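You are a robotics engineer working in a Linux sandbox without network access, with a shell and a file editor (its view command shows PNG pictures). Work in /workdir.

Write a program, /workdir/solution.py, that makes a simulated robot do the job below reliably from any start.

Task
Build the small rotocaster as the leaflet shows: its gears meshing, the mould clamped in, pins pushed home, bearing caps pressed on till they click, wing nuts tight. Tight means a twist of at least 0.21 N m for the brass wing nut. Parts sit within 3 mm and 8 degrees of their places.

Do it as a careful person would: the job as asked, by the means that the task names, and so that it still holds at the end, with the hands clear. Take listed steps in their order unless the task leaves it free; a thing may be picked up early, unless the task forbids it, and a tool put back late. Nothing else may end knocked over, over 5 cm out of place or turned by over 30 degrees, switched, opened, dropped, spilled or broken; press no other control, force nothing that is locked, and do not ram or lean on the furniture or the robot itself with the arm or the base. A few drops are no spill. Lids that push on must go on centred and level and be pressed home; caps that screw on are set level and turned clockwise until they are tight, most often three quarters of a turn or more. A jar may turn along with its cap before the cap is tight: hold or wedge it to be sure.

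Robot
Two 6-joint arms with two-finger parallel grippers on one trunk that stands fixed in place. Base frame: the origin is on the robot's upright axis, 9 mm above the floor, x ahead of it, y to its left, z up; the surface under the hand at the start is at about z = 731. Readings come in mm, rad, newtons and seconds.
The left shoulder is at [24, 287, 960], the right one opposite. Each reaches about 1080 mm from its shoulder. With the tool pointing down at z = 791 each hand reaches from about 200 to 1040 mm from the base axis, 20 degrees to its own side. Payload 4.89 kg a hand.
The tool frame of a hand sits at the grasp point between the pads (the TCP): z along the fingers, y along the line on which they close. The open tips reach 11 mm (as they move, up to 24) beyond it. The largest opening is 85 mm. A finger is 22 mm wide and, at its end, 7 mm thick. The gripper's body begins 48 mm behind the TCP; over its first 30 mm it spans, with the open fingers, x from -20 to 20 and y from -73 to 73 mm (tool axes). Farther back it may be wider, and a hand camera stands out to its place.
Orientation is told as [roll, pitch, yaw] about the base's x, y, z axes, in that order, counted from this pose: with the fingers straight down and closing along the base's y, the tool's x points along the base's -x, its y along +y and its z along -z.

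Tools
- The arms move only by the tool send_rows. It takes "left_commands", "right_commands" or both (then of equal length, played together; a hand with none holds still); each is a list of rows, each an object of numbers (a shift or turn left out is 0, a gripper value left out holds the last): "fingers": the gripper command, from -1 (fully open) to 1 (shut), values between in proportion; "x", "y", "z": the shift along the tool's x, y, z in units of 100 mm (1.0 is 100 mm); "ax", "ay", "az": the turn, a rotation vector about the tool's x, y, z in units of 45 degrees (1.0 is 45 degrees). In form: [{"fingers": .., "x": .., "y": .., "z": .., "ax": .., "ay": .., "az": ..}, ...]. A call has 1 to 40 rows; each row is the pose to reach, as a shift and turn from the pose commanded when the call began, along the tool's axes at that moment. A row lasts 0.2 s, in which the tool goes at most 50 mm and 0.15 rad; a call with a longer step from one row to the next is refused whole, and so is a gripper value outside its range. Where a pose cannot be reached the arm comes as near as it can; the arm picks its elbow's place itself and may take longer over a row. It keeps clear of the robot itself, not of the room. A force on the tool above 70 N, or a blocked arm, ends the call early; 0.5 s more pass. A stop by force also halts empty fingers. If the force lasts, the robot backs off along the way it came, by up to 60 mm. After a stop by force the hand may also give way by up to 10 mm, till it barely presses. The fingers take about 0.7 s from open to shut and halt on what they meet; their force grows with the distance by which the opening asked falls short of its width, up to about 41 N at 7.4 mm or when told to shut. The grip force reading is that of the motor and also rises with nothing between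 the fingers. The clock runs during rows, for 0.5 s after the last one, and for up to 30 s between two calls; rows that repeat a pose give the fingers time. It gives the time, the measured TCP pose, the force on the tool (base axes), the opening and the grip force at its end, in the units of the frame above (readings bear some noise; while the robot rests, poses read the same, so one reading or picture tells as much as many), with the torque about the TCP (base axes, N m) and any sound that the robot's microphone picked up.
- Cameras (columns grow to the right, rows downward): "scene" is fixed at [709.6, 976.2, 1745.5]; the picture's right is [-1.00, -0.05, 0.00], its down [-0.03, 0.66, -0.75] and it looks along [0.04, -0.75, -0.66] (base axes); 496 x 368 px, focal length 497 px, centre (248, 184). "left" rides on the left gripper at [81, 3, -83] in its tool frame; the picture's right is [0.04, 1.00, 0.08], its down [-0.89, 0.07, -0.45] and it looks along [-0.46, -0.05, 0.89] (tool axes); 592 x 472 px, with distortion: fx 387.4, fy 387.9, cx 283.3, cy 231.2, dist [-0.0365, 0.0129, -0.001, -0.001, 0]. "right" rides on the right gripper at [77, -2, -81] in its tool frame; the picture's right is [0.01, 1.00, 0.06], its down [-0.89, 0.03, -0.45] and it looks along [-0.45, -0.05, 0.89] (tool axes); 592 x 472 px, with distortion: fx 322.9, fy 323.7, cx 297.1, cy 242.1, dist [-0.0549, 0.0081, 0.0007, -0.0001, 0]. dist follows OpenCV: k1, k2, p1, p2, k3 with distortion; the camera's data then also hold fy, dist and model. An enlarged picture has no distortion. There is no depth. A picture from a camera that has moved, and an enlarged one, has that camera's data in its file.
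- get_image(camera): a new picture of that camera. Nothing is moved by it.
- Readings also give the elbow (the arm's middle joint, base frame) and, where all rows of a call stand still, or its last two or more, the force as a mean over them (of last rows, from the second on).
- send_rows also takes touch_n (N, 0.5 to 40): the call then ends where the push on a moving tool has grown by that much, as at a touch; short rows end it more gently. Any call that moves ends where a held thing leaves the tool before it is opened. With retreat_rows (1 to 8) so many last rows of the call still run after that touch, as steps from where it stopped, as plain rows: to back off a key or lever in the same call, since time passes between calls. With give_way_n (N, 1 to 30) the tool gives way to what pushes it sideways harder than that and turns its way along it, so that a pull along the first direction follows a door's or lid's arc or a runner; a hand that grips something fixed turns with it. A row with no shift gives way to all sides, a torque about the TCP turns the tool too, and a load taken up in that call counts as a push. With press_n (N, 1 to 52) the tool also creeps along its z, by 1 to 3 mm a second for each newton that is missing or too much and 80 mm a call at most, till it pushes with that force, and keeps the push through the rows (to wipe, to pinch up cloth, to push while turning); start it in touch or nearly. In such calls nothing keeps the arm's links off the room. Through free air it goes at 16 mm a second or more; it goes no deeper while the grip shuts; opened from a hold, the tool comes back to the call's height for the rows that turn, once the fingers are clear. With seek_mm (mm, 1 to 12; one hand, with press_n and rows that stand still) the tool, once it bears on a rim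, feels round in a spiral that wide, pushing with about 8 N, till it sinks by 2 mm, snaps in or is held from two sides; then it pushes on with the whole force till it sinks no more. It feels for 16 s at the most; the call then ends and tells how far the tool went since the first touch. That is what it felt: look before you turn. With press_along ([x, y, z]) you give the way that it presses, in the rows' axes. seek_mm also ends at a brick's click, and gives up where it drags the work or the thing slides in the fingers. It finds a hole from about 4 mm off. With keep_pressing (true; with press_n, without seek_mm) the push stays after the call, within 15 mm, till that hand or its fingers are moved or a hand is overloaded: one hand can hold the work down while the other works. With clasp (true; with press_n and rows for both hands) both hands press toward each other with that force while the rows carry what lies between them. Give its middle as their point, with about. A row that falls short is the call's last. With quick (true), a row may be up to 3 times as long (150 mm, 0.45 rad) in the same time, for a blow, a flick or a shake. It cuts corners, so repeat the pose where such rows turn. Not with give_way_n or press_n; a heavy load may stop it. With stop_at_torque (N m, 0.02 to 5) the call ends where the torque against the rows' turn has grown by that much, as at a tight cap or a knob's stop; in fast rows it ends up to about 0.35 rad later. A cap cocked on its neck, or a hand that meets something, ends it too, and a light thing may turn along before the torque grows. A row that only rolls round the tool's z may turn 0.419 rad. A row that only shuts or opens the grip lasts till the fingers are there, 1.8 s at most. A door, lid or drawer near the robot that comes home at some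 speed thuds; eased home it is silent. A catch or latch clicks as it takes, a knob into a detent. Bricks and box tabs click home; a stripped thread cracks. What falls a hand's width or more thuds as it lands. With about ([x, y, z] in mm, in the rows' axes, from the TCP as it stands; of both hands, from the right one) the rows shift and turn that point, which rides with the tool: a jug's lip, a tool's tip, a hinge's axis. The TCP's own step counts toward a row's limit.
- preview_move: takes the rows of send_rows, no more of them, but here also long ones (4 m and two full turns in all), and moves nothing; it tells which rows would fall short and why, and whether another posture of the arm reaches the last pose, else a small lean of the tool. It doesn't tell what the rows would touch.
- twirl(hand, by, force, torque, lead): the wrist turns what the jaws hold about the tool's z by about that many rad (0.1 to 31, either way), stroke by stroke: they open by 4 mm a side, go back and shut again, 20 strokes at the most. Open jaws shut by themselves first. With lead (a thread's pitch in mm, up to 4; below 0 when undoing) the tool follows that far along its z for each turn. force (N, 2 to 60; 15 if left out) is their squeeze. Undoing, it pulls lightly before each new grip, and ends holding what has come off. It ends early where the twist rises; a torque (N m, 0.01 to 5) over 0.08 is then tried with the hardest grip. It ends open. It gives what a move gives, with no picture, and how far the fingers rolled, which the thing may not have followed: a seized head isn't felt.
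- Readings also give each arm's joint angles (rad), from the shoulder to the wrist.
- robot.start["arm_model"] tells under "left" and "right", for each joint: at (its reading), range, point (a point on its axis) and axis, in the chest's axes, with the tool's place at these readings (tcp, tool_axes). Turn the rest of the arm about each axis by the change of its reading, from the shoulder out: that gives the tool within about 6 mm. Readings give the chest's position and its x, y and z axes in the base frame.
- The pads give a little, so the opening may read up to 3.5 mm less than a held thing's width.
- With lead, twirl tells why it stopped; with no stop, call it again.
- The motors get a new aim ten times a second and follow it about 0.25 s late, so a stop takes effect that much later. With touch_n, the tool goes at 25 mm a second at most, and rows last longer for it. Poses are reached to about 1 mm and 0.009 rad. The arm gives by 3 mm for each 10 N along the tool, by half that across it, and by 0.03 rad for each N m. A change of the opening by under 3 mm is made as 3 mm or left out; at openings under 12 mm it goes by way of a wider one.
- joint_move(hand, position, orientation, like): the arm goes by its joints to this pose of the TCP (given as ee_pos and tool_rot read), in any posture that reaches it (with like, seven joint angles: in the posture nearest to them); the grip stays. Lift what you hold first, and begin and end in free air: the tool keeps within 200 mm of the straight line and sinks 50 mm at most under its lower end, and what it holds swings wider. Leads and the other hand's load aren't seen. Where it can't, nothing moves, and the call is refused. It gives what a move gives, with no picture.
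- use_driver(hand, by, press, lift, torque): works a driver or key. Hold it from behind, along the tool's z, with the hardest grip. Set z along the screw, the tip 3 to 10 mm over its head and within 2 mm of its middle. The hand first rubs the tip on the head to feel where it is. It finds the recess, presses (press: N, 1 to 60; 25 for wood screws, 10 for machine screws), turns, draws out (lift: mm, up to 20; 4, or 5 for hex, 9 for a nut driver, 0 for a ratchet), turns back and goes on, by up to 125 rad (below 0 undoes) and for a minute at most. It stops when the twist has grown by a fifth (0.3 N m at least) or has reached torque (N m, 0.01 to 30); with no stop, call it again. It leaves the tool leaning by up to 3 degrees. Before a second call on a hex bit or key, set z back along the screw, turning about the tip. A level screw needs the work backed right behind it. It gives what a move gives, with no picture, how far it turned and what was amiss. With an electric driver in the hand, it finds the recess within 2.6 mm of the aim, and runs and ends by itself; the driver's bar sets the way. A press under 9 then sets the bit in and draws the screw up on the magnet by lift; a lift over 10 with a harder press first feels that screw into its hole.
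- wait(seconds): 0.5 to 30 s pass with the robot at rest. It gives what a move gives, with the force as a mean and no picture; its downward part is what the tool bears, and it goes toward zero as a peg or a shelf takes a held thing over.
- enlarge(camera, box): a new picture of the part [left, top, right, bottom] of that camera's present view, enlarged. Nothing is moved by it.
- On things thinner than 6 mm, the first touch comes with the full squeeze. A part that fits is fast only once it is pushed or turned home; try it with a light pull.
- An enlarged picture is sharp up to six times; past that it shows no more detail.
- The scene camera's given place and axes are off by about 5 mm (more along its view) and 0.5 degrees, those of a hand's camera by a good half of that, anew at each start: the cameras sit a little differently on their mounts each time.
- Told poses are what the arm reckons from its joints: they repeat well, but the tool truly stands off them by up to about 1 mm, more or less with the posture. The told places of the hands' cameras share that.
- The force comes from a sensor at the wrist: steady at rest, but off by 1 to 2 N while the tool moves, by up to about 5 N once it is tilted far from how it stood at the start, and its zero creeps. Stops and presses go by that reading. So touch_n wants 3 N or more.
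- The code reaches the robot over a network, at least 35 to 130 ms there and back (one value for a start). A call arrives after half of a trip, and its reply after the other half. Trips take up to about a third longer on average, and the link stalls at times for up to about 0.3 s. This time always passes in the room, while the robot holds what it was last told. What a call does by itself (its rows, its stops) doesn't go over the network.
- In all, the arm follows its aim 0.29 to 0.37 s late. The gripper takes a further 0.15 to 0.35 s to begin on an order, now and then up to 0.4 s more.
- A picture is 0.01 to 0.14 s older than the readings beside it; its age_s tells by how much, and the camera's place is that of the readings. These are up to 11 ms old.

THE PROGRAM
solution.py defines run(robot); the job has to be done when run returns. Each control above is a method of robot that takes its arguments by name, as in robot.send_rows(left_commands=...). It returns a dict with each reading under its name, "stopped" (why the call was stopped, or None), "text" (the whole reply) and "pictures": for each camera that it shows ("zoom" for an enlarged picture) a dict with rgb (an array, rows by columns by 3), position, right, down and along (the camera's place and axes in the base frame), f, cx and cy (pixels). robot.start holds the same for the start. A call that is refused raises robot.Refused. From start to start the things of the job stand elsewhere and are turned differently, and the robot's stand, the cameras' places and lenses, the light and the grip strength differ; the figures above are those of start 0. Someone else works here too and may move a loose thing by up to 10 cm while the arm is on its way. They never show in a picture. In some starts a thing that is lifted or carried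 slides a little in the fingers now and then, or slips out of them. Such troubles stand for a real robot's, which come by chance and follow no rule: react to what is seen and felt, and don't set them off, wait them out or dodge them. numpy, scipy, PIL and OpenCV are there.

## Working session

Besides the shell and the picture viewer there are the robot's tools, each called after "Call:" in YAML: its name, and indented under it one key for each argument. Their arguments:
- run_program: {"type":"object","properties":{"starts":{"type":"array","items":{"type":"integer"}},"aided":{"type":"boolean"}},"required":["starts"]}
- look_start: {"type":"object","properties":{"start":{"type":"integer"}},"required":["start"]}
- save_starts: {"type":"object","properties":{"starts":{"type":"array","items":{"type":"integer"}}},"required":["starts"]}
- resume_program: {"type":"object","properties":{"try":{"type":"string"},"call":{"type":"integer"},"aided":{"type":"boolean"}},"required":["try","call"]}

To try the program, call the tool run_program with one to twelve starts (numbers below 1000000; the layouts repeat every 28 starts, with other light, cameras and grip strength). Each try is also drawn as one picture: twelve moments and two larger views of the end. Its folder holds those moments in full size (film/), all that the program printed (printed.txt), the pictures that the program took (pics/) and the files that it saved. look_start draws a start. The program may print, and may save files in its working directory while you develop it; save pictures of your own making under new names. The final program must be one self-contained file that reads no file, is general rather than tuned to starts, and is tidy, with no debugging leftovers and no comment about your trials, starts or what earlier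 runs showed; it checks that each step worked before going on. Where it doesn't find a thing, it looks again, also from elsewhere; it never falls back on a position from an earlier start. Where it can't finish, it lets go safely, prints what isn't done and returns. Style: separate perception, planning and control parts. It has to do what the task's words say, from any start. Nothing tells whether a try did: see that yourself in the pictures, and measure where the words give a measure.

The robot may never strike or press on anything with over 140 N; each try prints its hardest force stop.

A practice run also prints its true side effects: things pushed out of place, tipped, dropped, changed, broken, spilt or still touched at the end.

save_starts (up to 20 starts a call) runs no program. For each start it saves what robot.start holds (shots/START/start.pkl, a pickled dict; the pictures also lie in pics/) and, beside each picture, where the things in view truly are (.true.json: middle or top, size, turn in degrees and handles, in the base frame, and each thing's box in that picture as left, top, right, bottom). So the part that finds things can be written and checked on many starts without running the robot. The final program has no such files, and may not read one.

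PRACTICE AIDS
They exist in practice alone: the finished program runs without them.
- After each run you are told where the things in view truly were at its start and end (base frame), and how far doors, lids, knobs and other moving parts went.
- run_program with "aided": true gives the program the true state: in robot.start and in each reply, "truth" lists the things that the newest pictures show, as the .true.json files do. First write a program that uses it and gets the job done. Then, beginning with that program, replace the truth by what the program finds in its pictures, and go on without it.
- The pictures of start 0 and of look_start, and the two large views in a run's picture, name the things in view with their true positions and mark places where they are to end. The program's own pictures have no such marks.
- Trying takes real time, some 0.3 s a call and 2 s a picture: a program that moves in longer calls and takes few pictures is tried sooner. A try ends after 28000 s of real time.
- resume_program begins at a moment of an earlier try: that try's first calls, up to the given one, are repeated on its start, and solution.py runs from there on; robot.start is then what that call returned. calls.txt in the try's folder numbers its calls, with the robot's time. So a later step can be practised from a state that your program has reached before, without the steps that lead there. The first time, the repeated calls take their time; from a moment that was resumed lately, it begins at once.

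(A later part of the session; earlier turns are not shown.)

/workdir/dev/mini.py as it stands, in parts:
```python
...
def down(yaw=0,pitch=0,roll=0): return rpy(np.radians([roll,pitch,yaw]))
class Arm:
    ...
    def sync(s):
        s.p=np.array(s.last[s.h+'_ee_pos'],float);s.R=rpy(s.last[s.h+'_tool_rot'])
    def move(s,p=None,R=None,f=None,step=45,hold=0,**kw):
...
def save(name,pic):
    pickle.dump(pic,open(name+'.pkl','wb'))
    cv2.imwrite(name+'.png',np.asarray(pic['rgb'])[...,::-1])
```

View /workdir/tmp/leaf0.png

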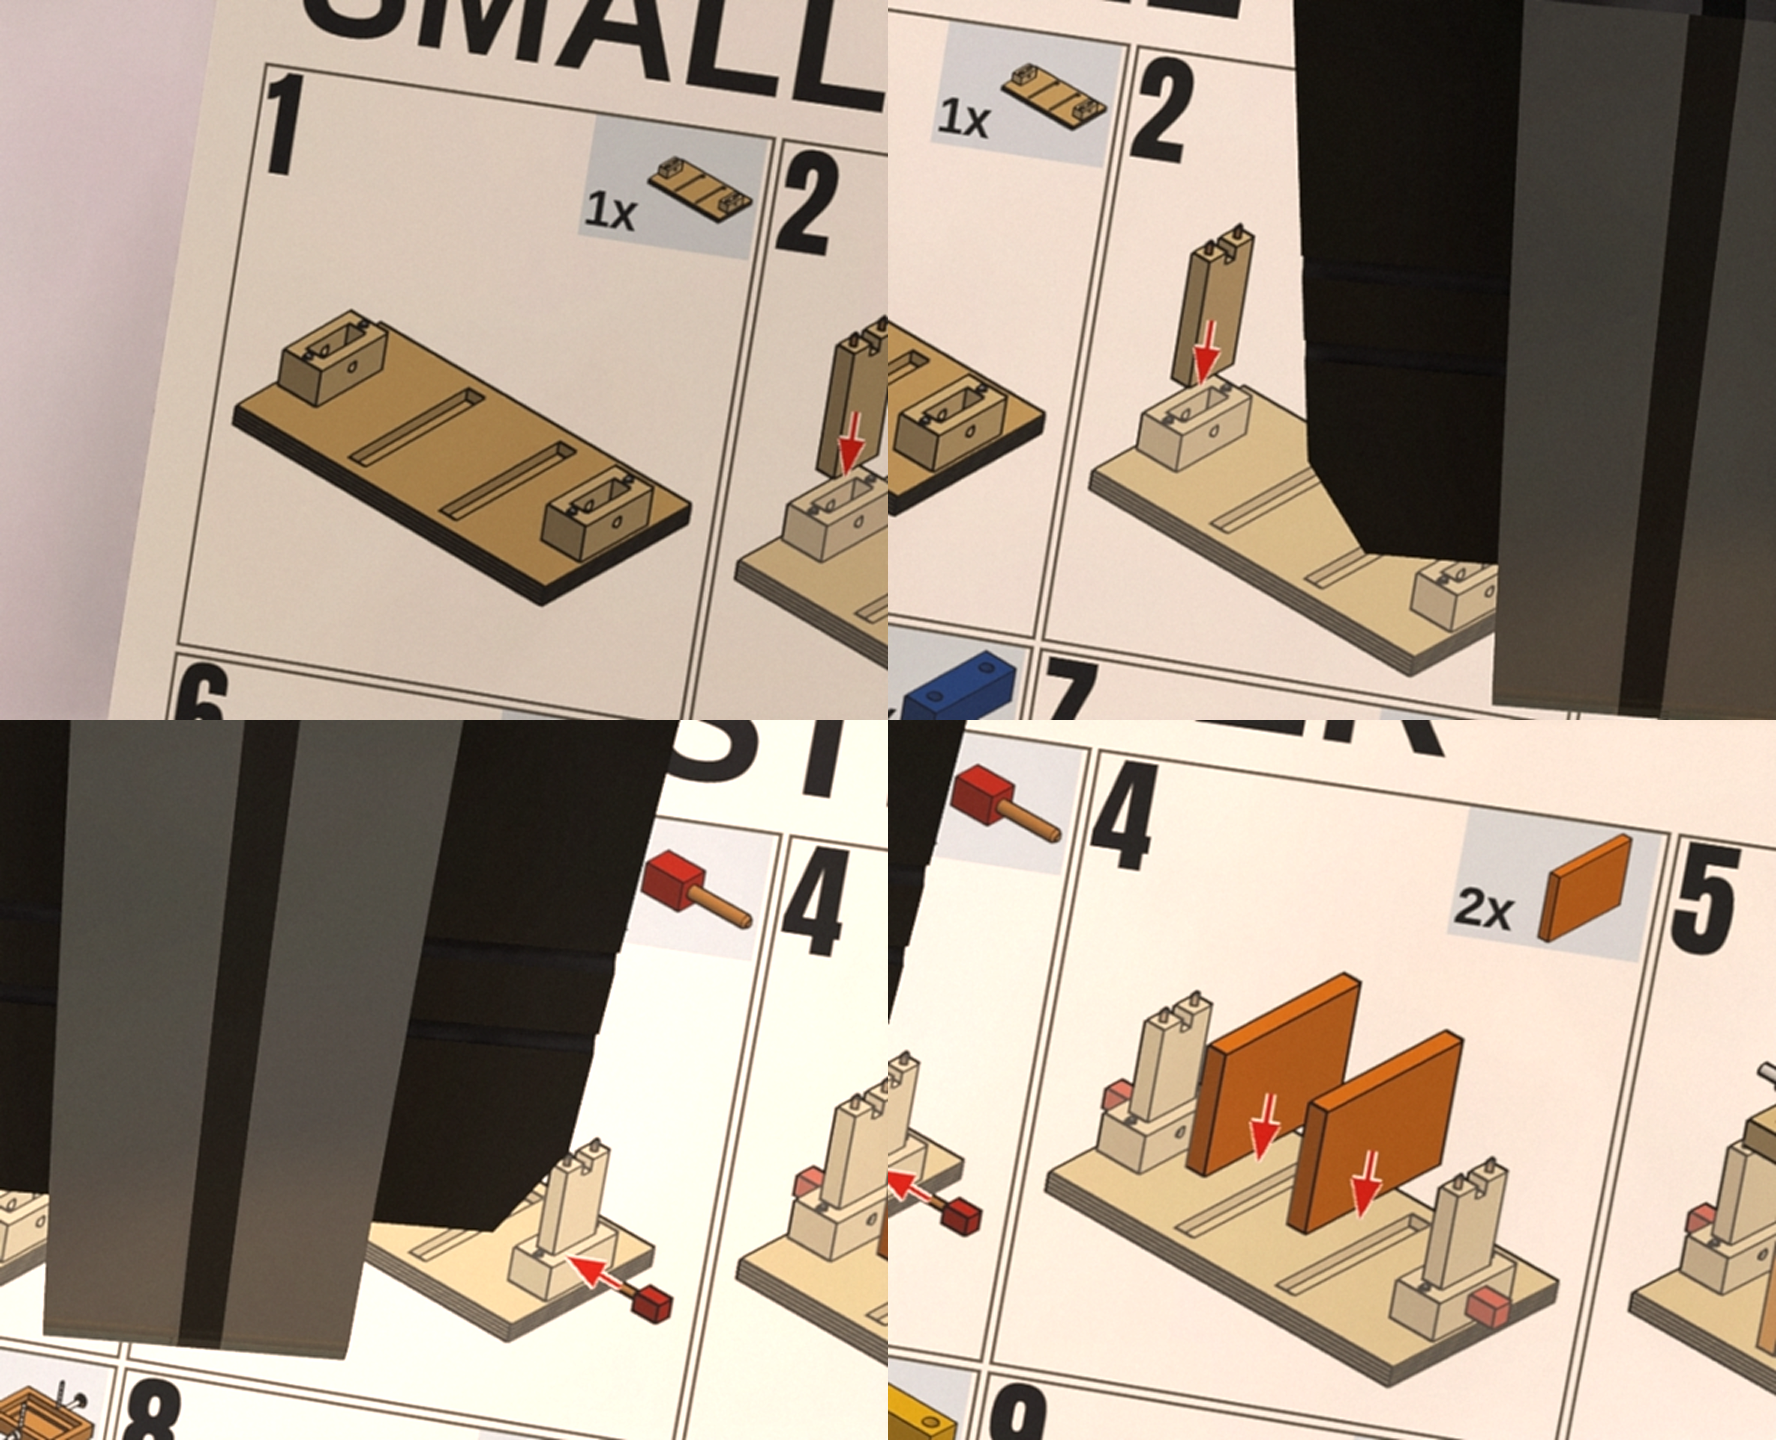

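View /workdir/tmp/leaf1.png

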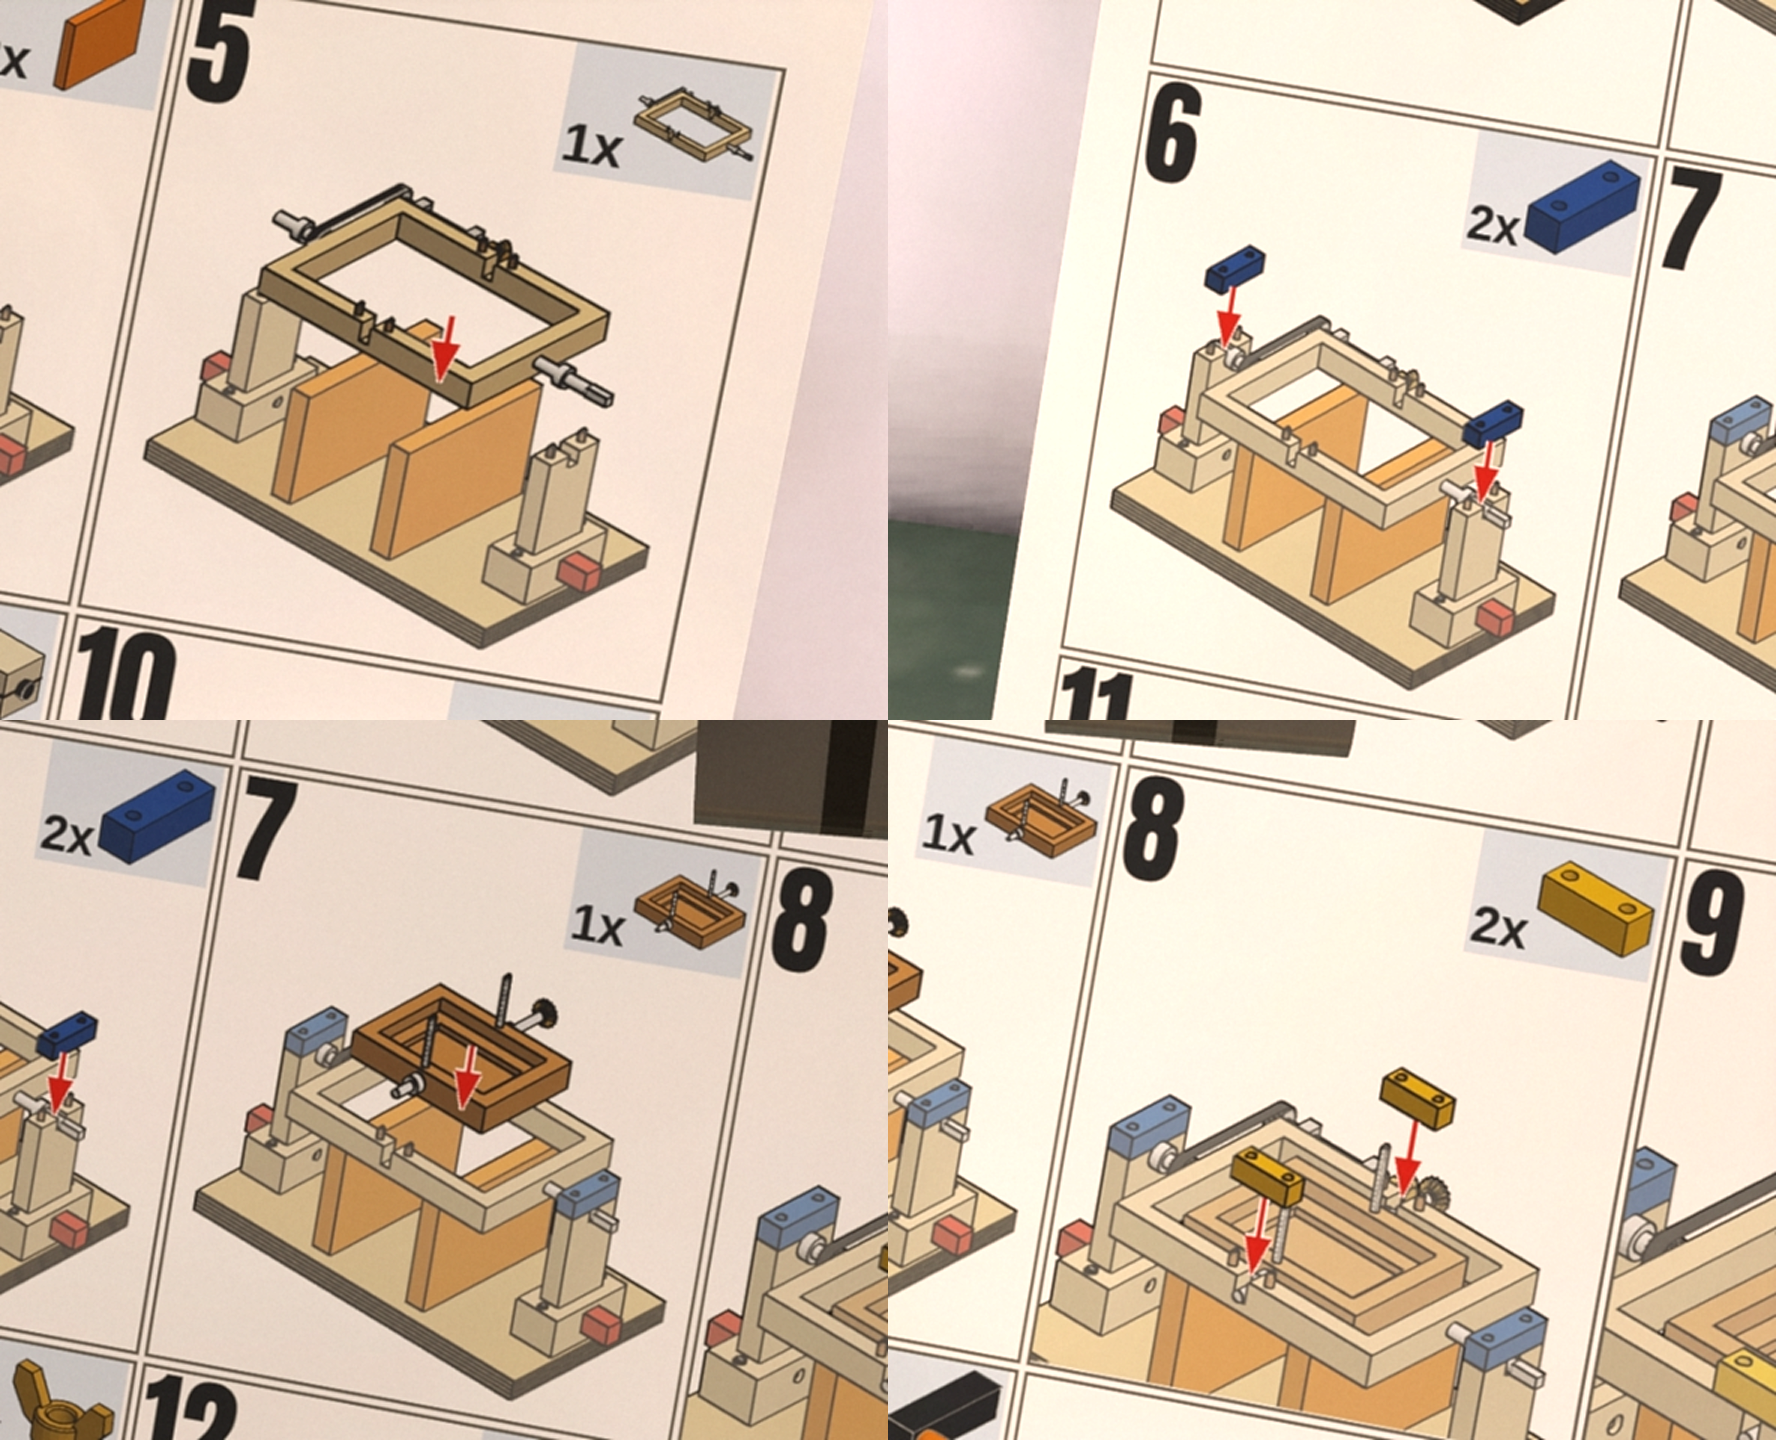

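View /workdir/tmp/leaf2.png

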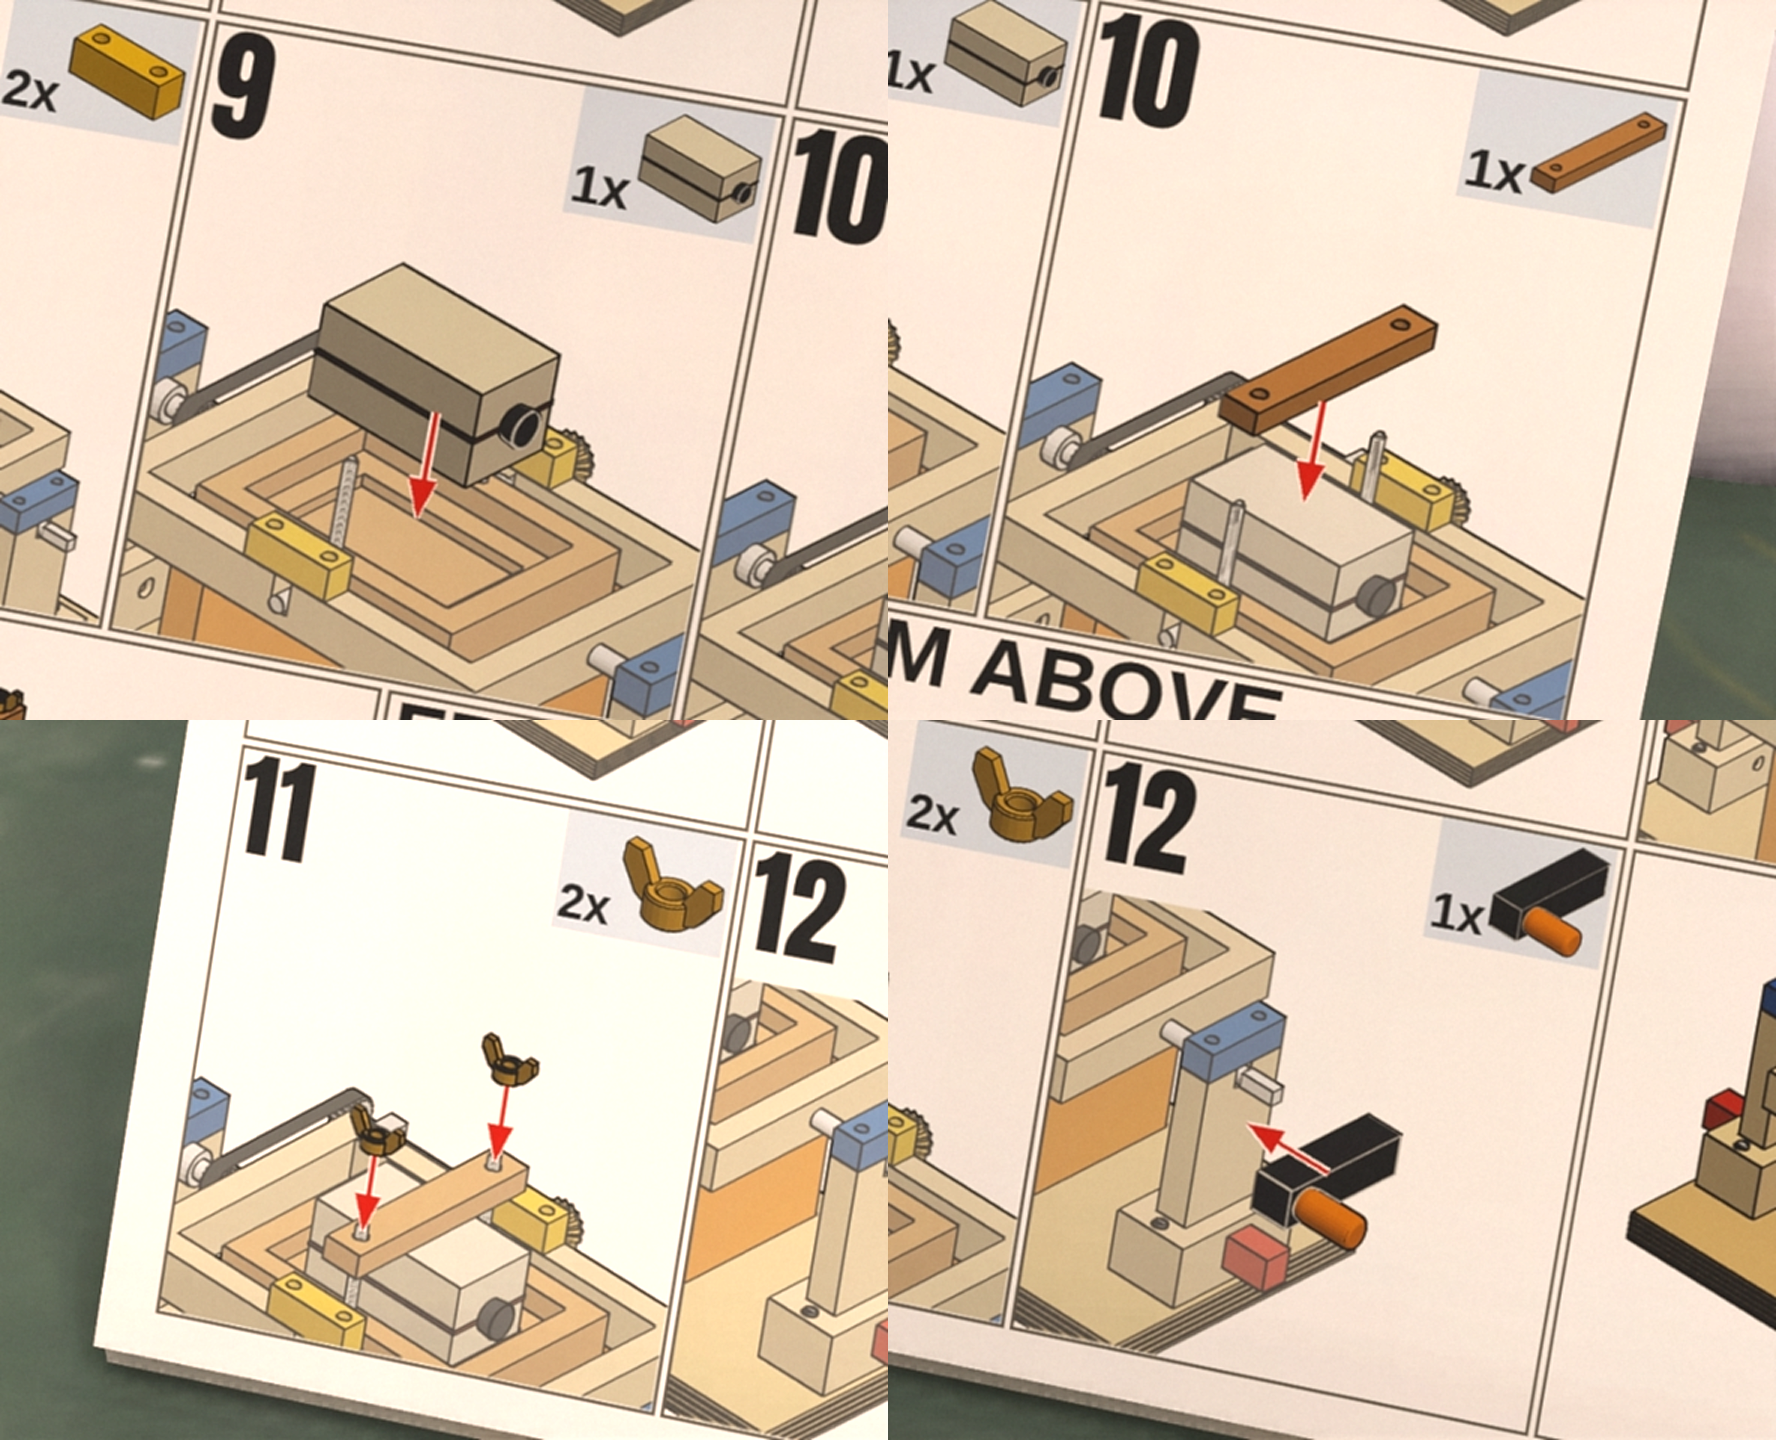

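View /workdir/tmp/leaf3.png

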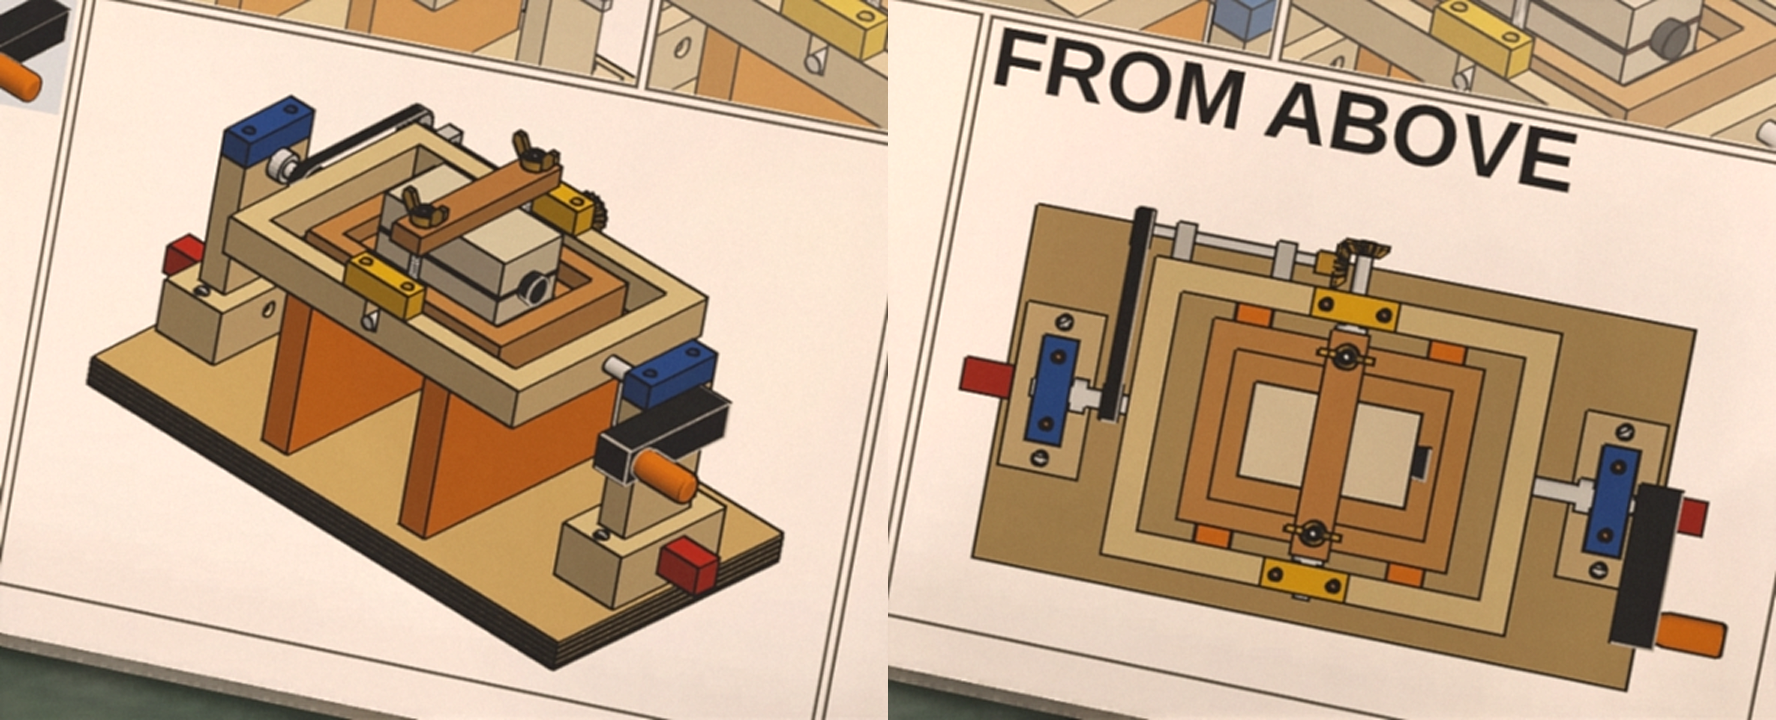

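```bash
cd /workdir
cat > dev/truth.py <<'EOF'
import json,numpy as np
def truth(s):
    th={}
    for c in ['scene','left','right']:
        for t in json.load(open(f'/workdir/shots/{s%28}/pics/000_{c}.true.json'))['things']:
            th[(t['name'],tuple(t['centre']))]=t
    return list(th.values())
EOF
cd dev; python3 -c "
from truth import *
S={}
for s in range(28):
    for t in truth(s): S.setdefault(t['name'],{})[s]=t['size']
M=np.array([[v for n in S for v in S[n][s]] for s in range(28)])
sc=M[:,0]/340
for i in range(20):
    d=(M*sc[:,None]).sum(0)/(sc**2).sum(); d*=340/d[0]
    sc=M@d/(d@d)
for n,x in zip(S,d.reshape(-1,3)): print(n,x.round(2))
print(sc.round(4))
for s in range(28):
    o=[]
    for t in truth(s):
        c=t['centre'];dl=np.hypot(c[0]-60,c[1]-420);dr=np.hypot(c[0]-60,c[1]+420)
        d=min(dl,dr); a=np.degrees(np.arctan2(c[1]-(420 if dl<dr else -420),c[0]-60))
        if d>905 or t['name']=='caster base': o.append(f\"{t['name']} {d:.0f} rel{(t['yaw']-a+90)%180-90:.0f}\")
    print(s,o)
"
```

```text
caster base [340.   190.06  54.03]
caster upright [ 18.12  56.09 126.01]
locking pin [18.12 18.12 65.97]
loading rest [ 18.12 155.98 108.83]
outer frame [332.   183.54  34.03]
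inner frame [140.03 190.06  71.43]
trial mould [94.03 50.02 46.  ]
clamp bar [ 20.11 120.03  12.05]
caster crank [22.03 84.09 56.09]
long bearing cap [18.12 56.09 16.06]
short bearing cap [43.98 16.06 16.06]
[0.974  0.9407 0.9766 0.9613 0.9758 0.9478 1.0347 0.9996 0.9996 0.9968
 0.9592 0.9674 1.0347 0.9332 1.0441 1.0305 0.9299 1.0385 0.9422 1.
 1.0453 0.9637 0.9382 0.9982 1.0416 0.9375 1.0517 0.9872]
0 ['caster base 889 rel60', 'loading rest 971 rel1', 'caster crank 928 rel-2']
1 ['caster base 901 rel-82', 'caster upright 986 rel-53', 'caster upright 936 rel-84', 'short bearing cap 937 rel-15']
2 ['caster base 892 rel-57', 'loading rest 975 rel-4']
3 ['caster base 914 rel59', 'caster upright 1002 rel-55']
4 ['caster base 855 rel58', 'trial mould 1025 rel34']
5 ['caster base 900 rel63', 'caster upright 906 rel5', 'short bearing cap 1028 rel-76']
6 ['caster base 901 rel-66', 'caster upright 969 rel70', 'loading rest 963 rel14']
7 ['caster base 908 rel71', 'loading rest 914 rel19', 'caster upright 913 rel-65']
8 ['caster base 889 rel65', 'caster upright 1021 rel33', 'caster crank 932 rel17']
9 ['caster base 883 rel-76', 'caster upright 984 rel-35', 'locking pin 1015 rel35']
10 ['caster base 922 rel-58', 'caster upright 925 rel-11']
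11 ['caster base 885 rel-72', 'loading rest 945 rel-5', 'short bearing cap 975 rel-43']
12 ['caster base 921 rel54', 'caster upright 966 rel72']
13 ['caster base 896 rel59', 'caster upright 922 rel15', 'trial mould 1036 rel5']
14 ['caster base 914 rel82', 'loading rest 927 rel-7']
15 ['caster base 872 rel-59']
16 ['caster base 944 rel76']
17 ['caster base 933 rel-65', 'loading rest 926 rel3', 'long bearing cap 928 rel-9']
18 ['caster base 917 rel69', 'loading rest 926 rel6']
19 ['caster base 903 rel-70', 'caster upright 978 rel-41', 'loading rest 938 rel-35', 'trial mould 1058 rel50', 'caster crank 945 rel5']
20 ['caster base 948 rel63', 'trial mould 982 rel-32']
21 ['caster base 875 rel65', 'trial mould 954 rel-72']
22 ['caster base 874 rel57', 'caster upright 926 rel-66', 'locking pin 973 rel84', 'loading rest 912 rel18']
23 ['caster base 883 rel-83', 'caster upright 1066 rel-68', 'loading rest 915 rel-6', 'caster crank 970 rel-32']
24 ['caster base 860 rel-71', 'caster upright 1005 rel27', 'caster crank 922 rel26']
25 ['caster base 821 rel50', 'caster crank 914 rel71']
26 ['caster base 874 rel70', 'caster upright 994 rel68']
27 ['caster base 876 rel-58', 'caster upright 966 rel54', 'caster upright 1003 rel-42']
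```

```bash
cd /workdir
cat > dev/collect1.py <<'EOF'
import sys; sys.path.insert(0,'/workdir/dev')
from mini import *
from truth import truth
def ik(h,p,R):
    sg=1 if h=='left' else -1
    z=R[:,2];W=p-242*z-np.array([60,420*sg,960.])
    r=np.hypot(*W[:2]);th=np.arctan2(W[1],W[0])+np.arcsin(134*sg/r)
    e=np.array([np.cos(th),np.sin(th),0]);n=np.array([-e[1],e[0],0])
    a=np.cross(z,n);s5=np.linalg.norm(a);a/=s5
    J=W-100*a;d=np.hypot(J@e,J[2])
    q6=np.arctan2(R[:,1]@a,-R[:,0]@a)
    return d,q6,s5,J[2]+960
def run(robot):
    A={h:Arm(robot,h) for h in ['left','right']}
    mount={}
    for h,a in A.items():
        p=robot.start['pictures'][h];C=np.c_[p['right'],p['down'],p['along']]
        mount[h]=(a.R.T@(p['position']-a.p),a.R.T@C,p)
    home={'left':[450,550,1050],'right':[450,-550,1050]}
    for h in A: A[h].move(home[h],down())
    seen=set()
    T=sorted(truth(7),key=lambda t:t['centre'][0])
    jobs=[]
    for t in T:
        if t['name'] in seen: continue
        seen.add(t['name']);c=np.array(t['centre']);r=np.linalg.norm(t['size'])/2
        jobs.append((t['name'].replace(' ','_'),c,r))
        Rz=Rot.from_euler('z',t['yaw'],degrees=True).as_matrix()
        if t['name']=='caster base': jobs.append(('socket',c+Rz@[-135,0,10],55))
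        if t['name']=='outer frame':
            jobs+= [('ogear',c+Rz@[-30,70,0],50),('osq',c+Rz@[135,-12,0],40),('obelt',c+Rz@[-130,-12,0],45)]
        if t['name']=='inner frame':
            jobs+= [('igear',c+Rz@[0,70,0],45),('istub',c+Rz@[0,-70,0],45)]
    ps=robot.start['pictures']['scene']
    for k,(u,v) in enumerate([(98,302),(182,327)]):
        d=ps['along']+ps['right']*(u-ps['cx'])/ps['f']+ps['down']*(v-ps['cy'])/ps['f']
        c=ps['position']+d*(743-ps['position'][2])/d[2];print('nut',c);jobs.append((f'nut{k}',c,33))
    for h in A:
      a=A[h];mp,mR,p0=mount[h]
      for name,c,r in jobs:
        if (c[1]>0)!=(h=='left'): continue
        k=0
        dist=max(260,r*2.3)
        views=[(0,2),(90,5),(-90,5),(0,45),(60,42),(-60,42),(120,35),(-120,35),(165,30),(20,62)]
        for az,tilt in views:
            R=Rot.from_euler('z',az,degrees=True).as_matrix()@down(0,17-tilt)
            ray=mR@np.array([0,-0.17,1]);ray/=np.linalg.norm(ray)
            dd=dist
            while True:
                p=c-R@ray*dd-R@mp
                if p[2]>900 and (p+R@mp)[2]>915:break
                dd+=10
            d,q6,s5,jz=ik(h,p,R)
            if d>810 or abs(q6)>2.95 or s5<0.4 or d<250: print('skip',name,az,tilt);continue
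            try:
                if Rot.from_matrix(a.R.T@R).magnitude()>1.2: a.move((a.p+p)/2+[-60,0,30],down())
                a.move(p,R,hold=4)
            except robot.Refused as e: print(e);continue
            if np.linalg.norm(np.array(a.last[h+'_ee_pos'])-p)>3: print('short',name,az,tilt);a.sync();continue
            u,v=p0['cx'],p0['cy']-0.17*p0['f'];w=max(40,r*1.08/dd*p0['f'])
            box=[max(0,u-w*1.25),max(0,v-w),u+w*1.25,v+w]
            pic=robot.enlarge(camera=h,box=[int(x) for x in box])['pictures']['zoom'];pic['hand']=h;pic['mount']=mount[h][:2];pic['target']=c
            save(f'{name}_{k}',pic);k+=1
        a.move(a.p+[-80,0,30],down())
      a.move(home[h],down())
EOF
cp dev/collect1.py solution.py
```

```text
(no output)
```

Call:
run_program:
  starts: [7]
  aided: true

```text
start 7: the program ran to its end; ended at 965 s after 427 calls; force stops 0; side effects: none; picture: runs/006_start7/film.png
truly, at the start (base frame, mm): caster base middle [896.0, -66.0, 764.0], turned 94.0 degrees; caster upright middle [626.0, -239.0, 800.0], turned -114.0 degrees; locking pin middle [748.0, 63.0, 746.0], turned -101.0 degrees; loading rest middle [973.0, -387.0, 791.0], turned 21.0 degrees; caster upright middle [961.0, -270.0, 800.0], turned 124.0 degrees; locking pin middle [757.0, -196.0, 746.0], turned -100.0 degrees; loading rest middle [851.0, -372.0, 791.0], turned 13.0 degrees; outer frame middle [840.0, 240.0, 754.0], turned 10.0 degrees; inner frame middle [703.0, -357.0, 772.0], turned 11.0 degrees; trial mould middle [647.0, -578.0, 760.0], turned 102.0 degrees; clamp bar middle [665.0, -145.0, 743.0], turned -44.0 degrees; caster crank middle [839.0, 377.0, 748.0], turned 67.0 degrees; long bearing cap middle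 [658.0, 275.0, 745.0], turned -4.0 degrees; long bearing cap middle [648.0, 18.0, 745.0], turned -10.0 degrees; short bearing cap middle [709.0, -30.0, 745.0], turned -101.0 degrees; short bearing cap middle [711.0, -227.0, 745.0], turned 73.0 degrees
truly, at the end (base frame, mm): caster base middle [896.0, -66.0, 764.0], turned 94.0 degrees; caster upright middle [626.0, -239.0, 800.0], turned -114.0 degrees; locking pin middle [748.0, 63.0, 746.0], turned -101.0 degrees; loading rest middle [973.0, -387.0, 791.0], turned 21.0 degrees; caster upright middle [961.0, -270.0, 800.0], turned 124.0 degrees; locking pin middle [757.0, -196.0, 746.0], turned -100.0 degrees; loading rest middle [851.0, -372.0, 791.0], turned 13.0 degrees; outer frame middle [840.0, 240.0, 754.0], turned 10.0 degrees; inner frame middle [703.0, -357.0, 772.0], turned 11.0 degrees; trial mould middle [647.0, -578.0, 760.0], turned 102.0 degrees; clamp bar middle [665.0, -145.0, 743.0], turned -44.0 degrees; caster crank middle [839.0, 377.0, 748.0], turned 67.0 degrees; long bearing cap middle [658.0, 275.0, 745.0], turned -4.0 degrees; long bearing cap middle [648.0, 18.0, 745.0], turned -10.0 degrees; short bearing cap middle [709.0, -30.0, 745.0], turned -101.0 degrees; short bearing cap middle [711.0, -227.0, 745.0], turned 73.0 degrees
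nut [959.26579704 418.57368026 743.        ]
nut [739.45102753 380.8292627  743.        ]
skip long_bearing_cap 165 30
skip locking_pin 120 35
skip locking_pin 165 30
skip outer_frame 0 2
skip outer_frame 120 35
skip outer_frame -120 35
skip outer_frame 165 30
skip osq 0 2
skip osq 90 5
skip osq -90 5
skip osq 120 35
skip osq -120 35
skip osq 165 30
skip obelt 165 30
skip nut0 0 2
skip nut0 90 5
skip nut0 -90 5
skip nut0 120 35
skip nut0 -120 35
skip nut0 165 30
skip nut1 20 62
skip caster_upright 20 62
skip trial_mould 165 30
skip clamp_bar 20 62
skip inner_frame 165 30
skip inner_frame 20 62
skip igear 20 62
skip istub 165 30
skip short_bearing_cap 20 62
skip loading_rest 0 2
skip loading_rest 165 30
skip caster_base 0 2
skip caster_base 90 5
skip caster_base -90 5
skip caster_base -60 42
skip caster_base 120 35
skip caster_base -120 35
skip caster_base 165 30
skip socket 0 2
skip socket 90 5
skip socket 120 35
skip socket -120 35
skip socket 165 30
```

```bash
cd /workdir; ls runs/006_start7/*.pkl | xargs -n1 basename | sed 's/_[0-9]*.pkl//' | sort | uniq -c | tr '\n' ' '; cat > dev/mont.py <<'EOF'
import sys,cv2,numpy as np
def montage(ims,cols,out,labels=None,size=None):
    h,w=size or (max(i.shape[0] for i in ims),max(i.shape[1] for i in ims))
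    rows=-(-len(ims)//cols);M=np.zeros((rows*h,cols*w,3),'uint8')
    for k,i in enumerate(ims):
        if size: 
            f=min(h/i.shape[0],w/i.shape[1]);i=cv2.resize(i,(int(i.shape[1]*f),int(i.shape[0]*f)),interpolation=cv2.INTER_AREA)
        i=np.ascontiguousarray(i)
        if labels: cv2.putText(i,labels[k],(3,14),0,0.45,(0,255,255),1)
        M[k//cols*h:k//cols*h+i.shape[0],k%cols*w:k%cols*w+i.shape[1]]=i
    cv2.imwrite(out,M)
if __name__=='__main__':
    out,cols,w=sys.argv[1],int(sys.argv[2]),int(sys.argv[3]);F=sys.argv[4:]
    montage([cv2.imread(f) for f in F],cols,out,[f.split('/')[-1][:-4] for f in F],(int(w*0.8),w) if w else None)
EOF
cd runs/006_start7; python3 ../../dev/mont.py ../../tmp/a.png 3 0 socket_[0-2].png caster_base_[01].png caster_upright_[034].png locking_pin_1.png;  python3 ../../dev/mont.py ../../tmp/b.png 3 0 outer_frame_0.png ogear_[036].png obelt_[045].png osq_[12].png; python3 ../../dev/mont.py ../../tmp/c.png 3 0 inner_frame_[03].png igear_[03].png istub_3.png nut1_[034].png nut0_3.png
```

```text
      3 caster_base      10 caster_crank       9 caster_upright       9 clamp_bar       9 igear       8 inner_frame       9 istub       8 loading_rest       8 locking_pin       9 long_bearing_cap       4 nut0       9 nut1       9 obelt      10 ogear       4 osq       6 outer_frame       9 short_bearing_cap       5 socket       9 trial_mould 
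```

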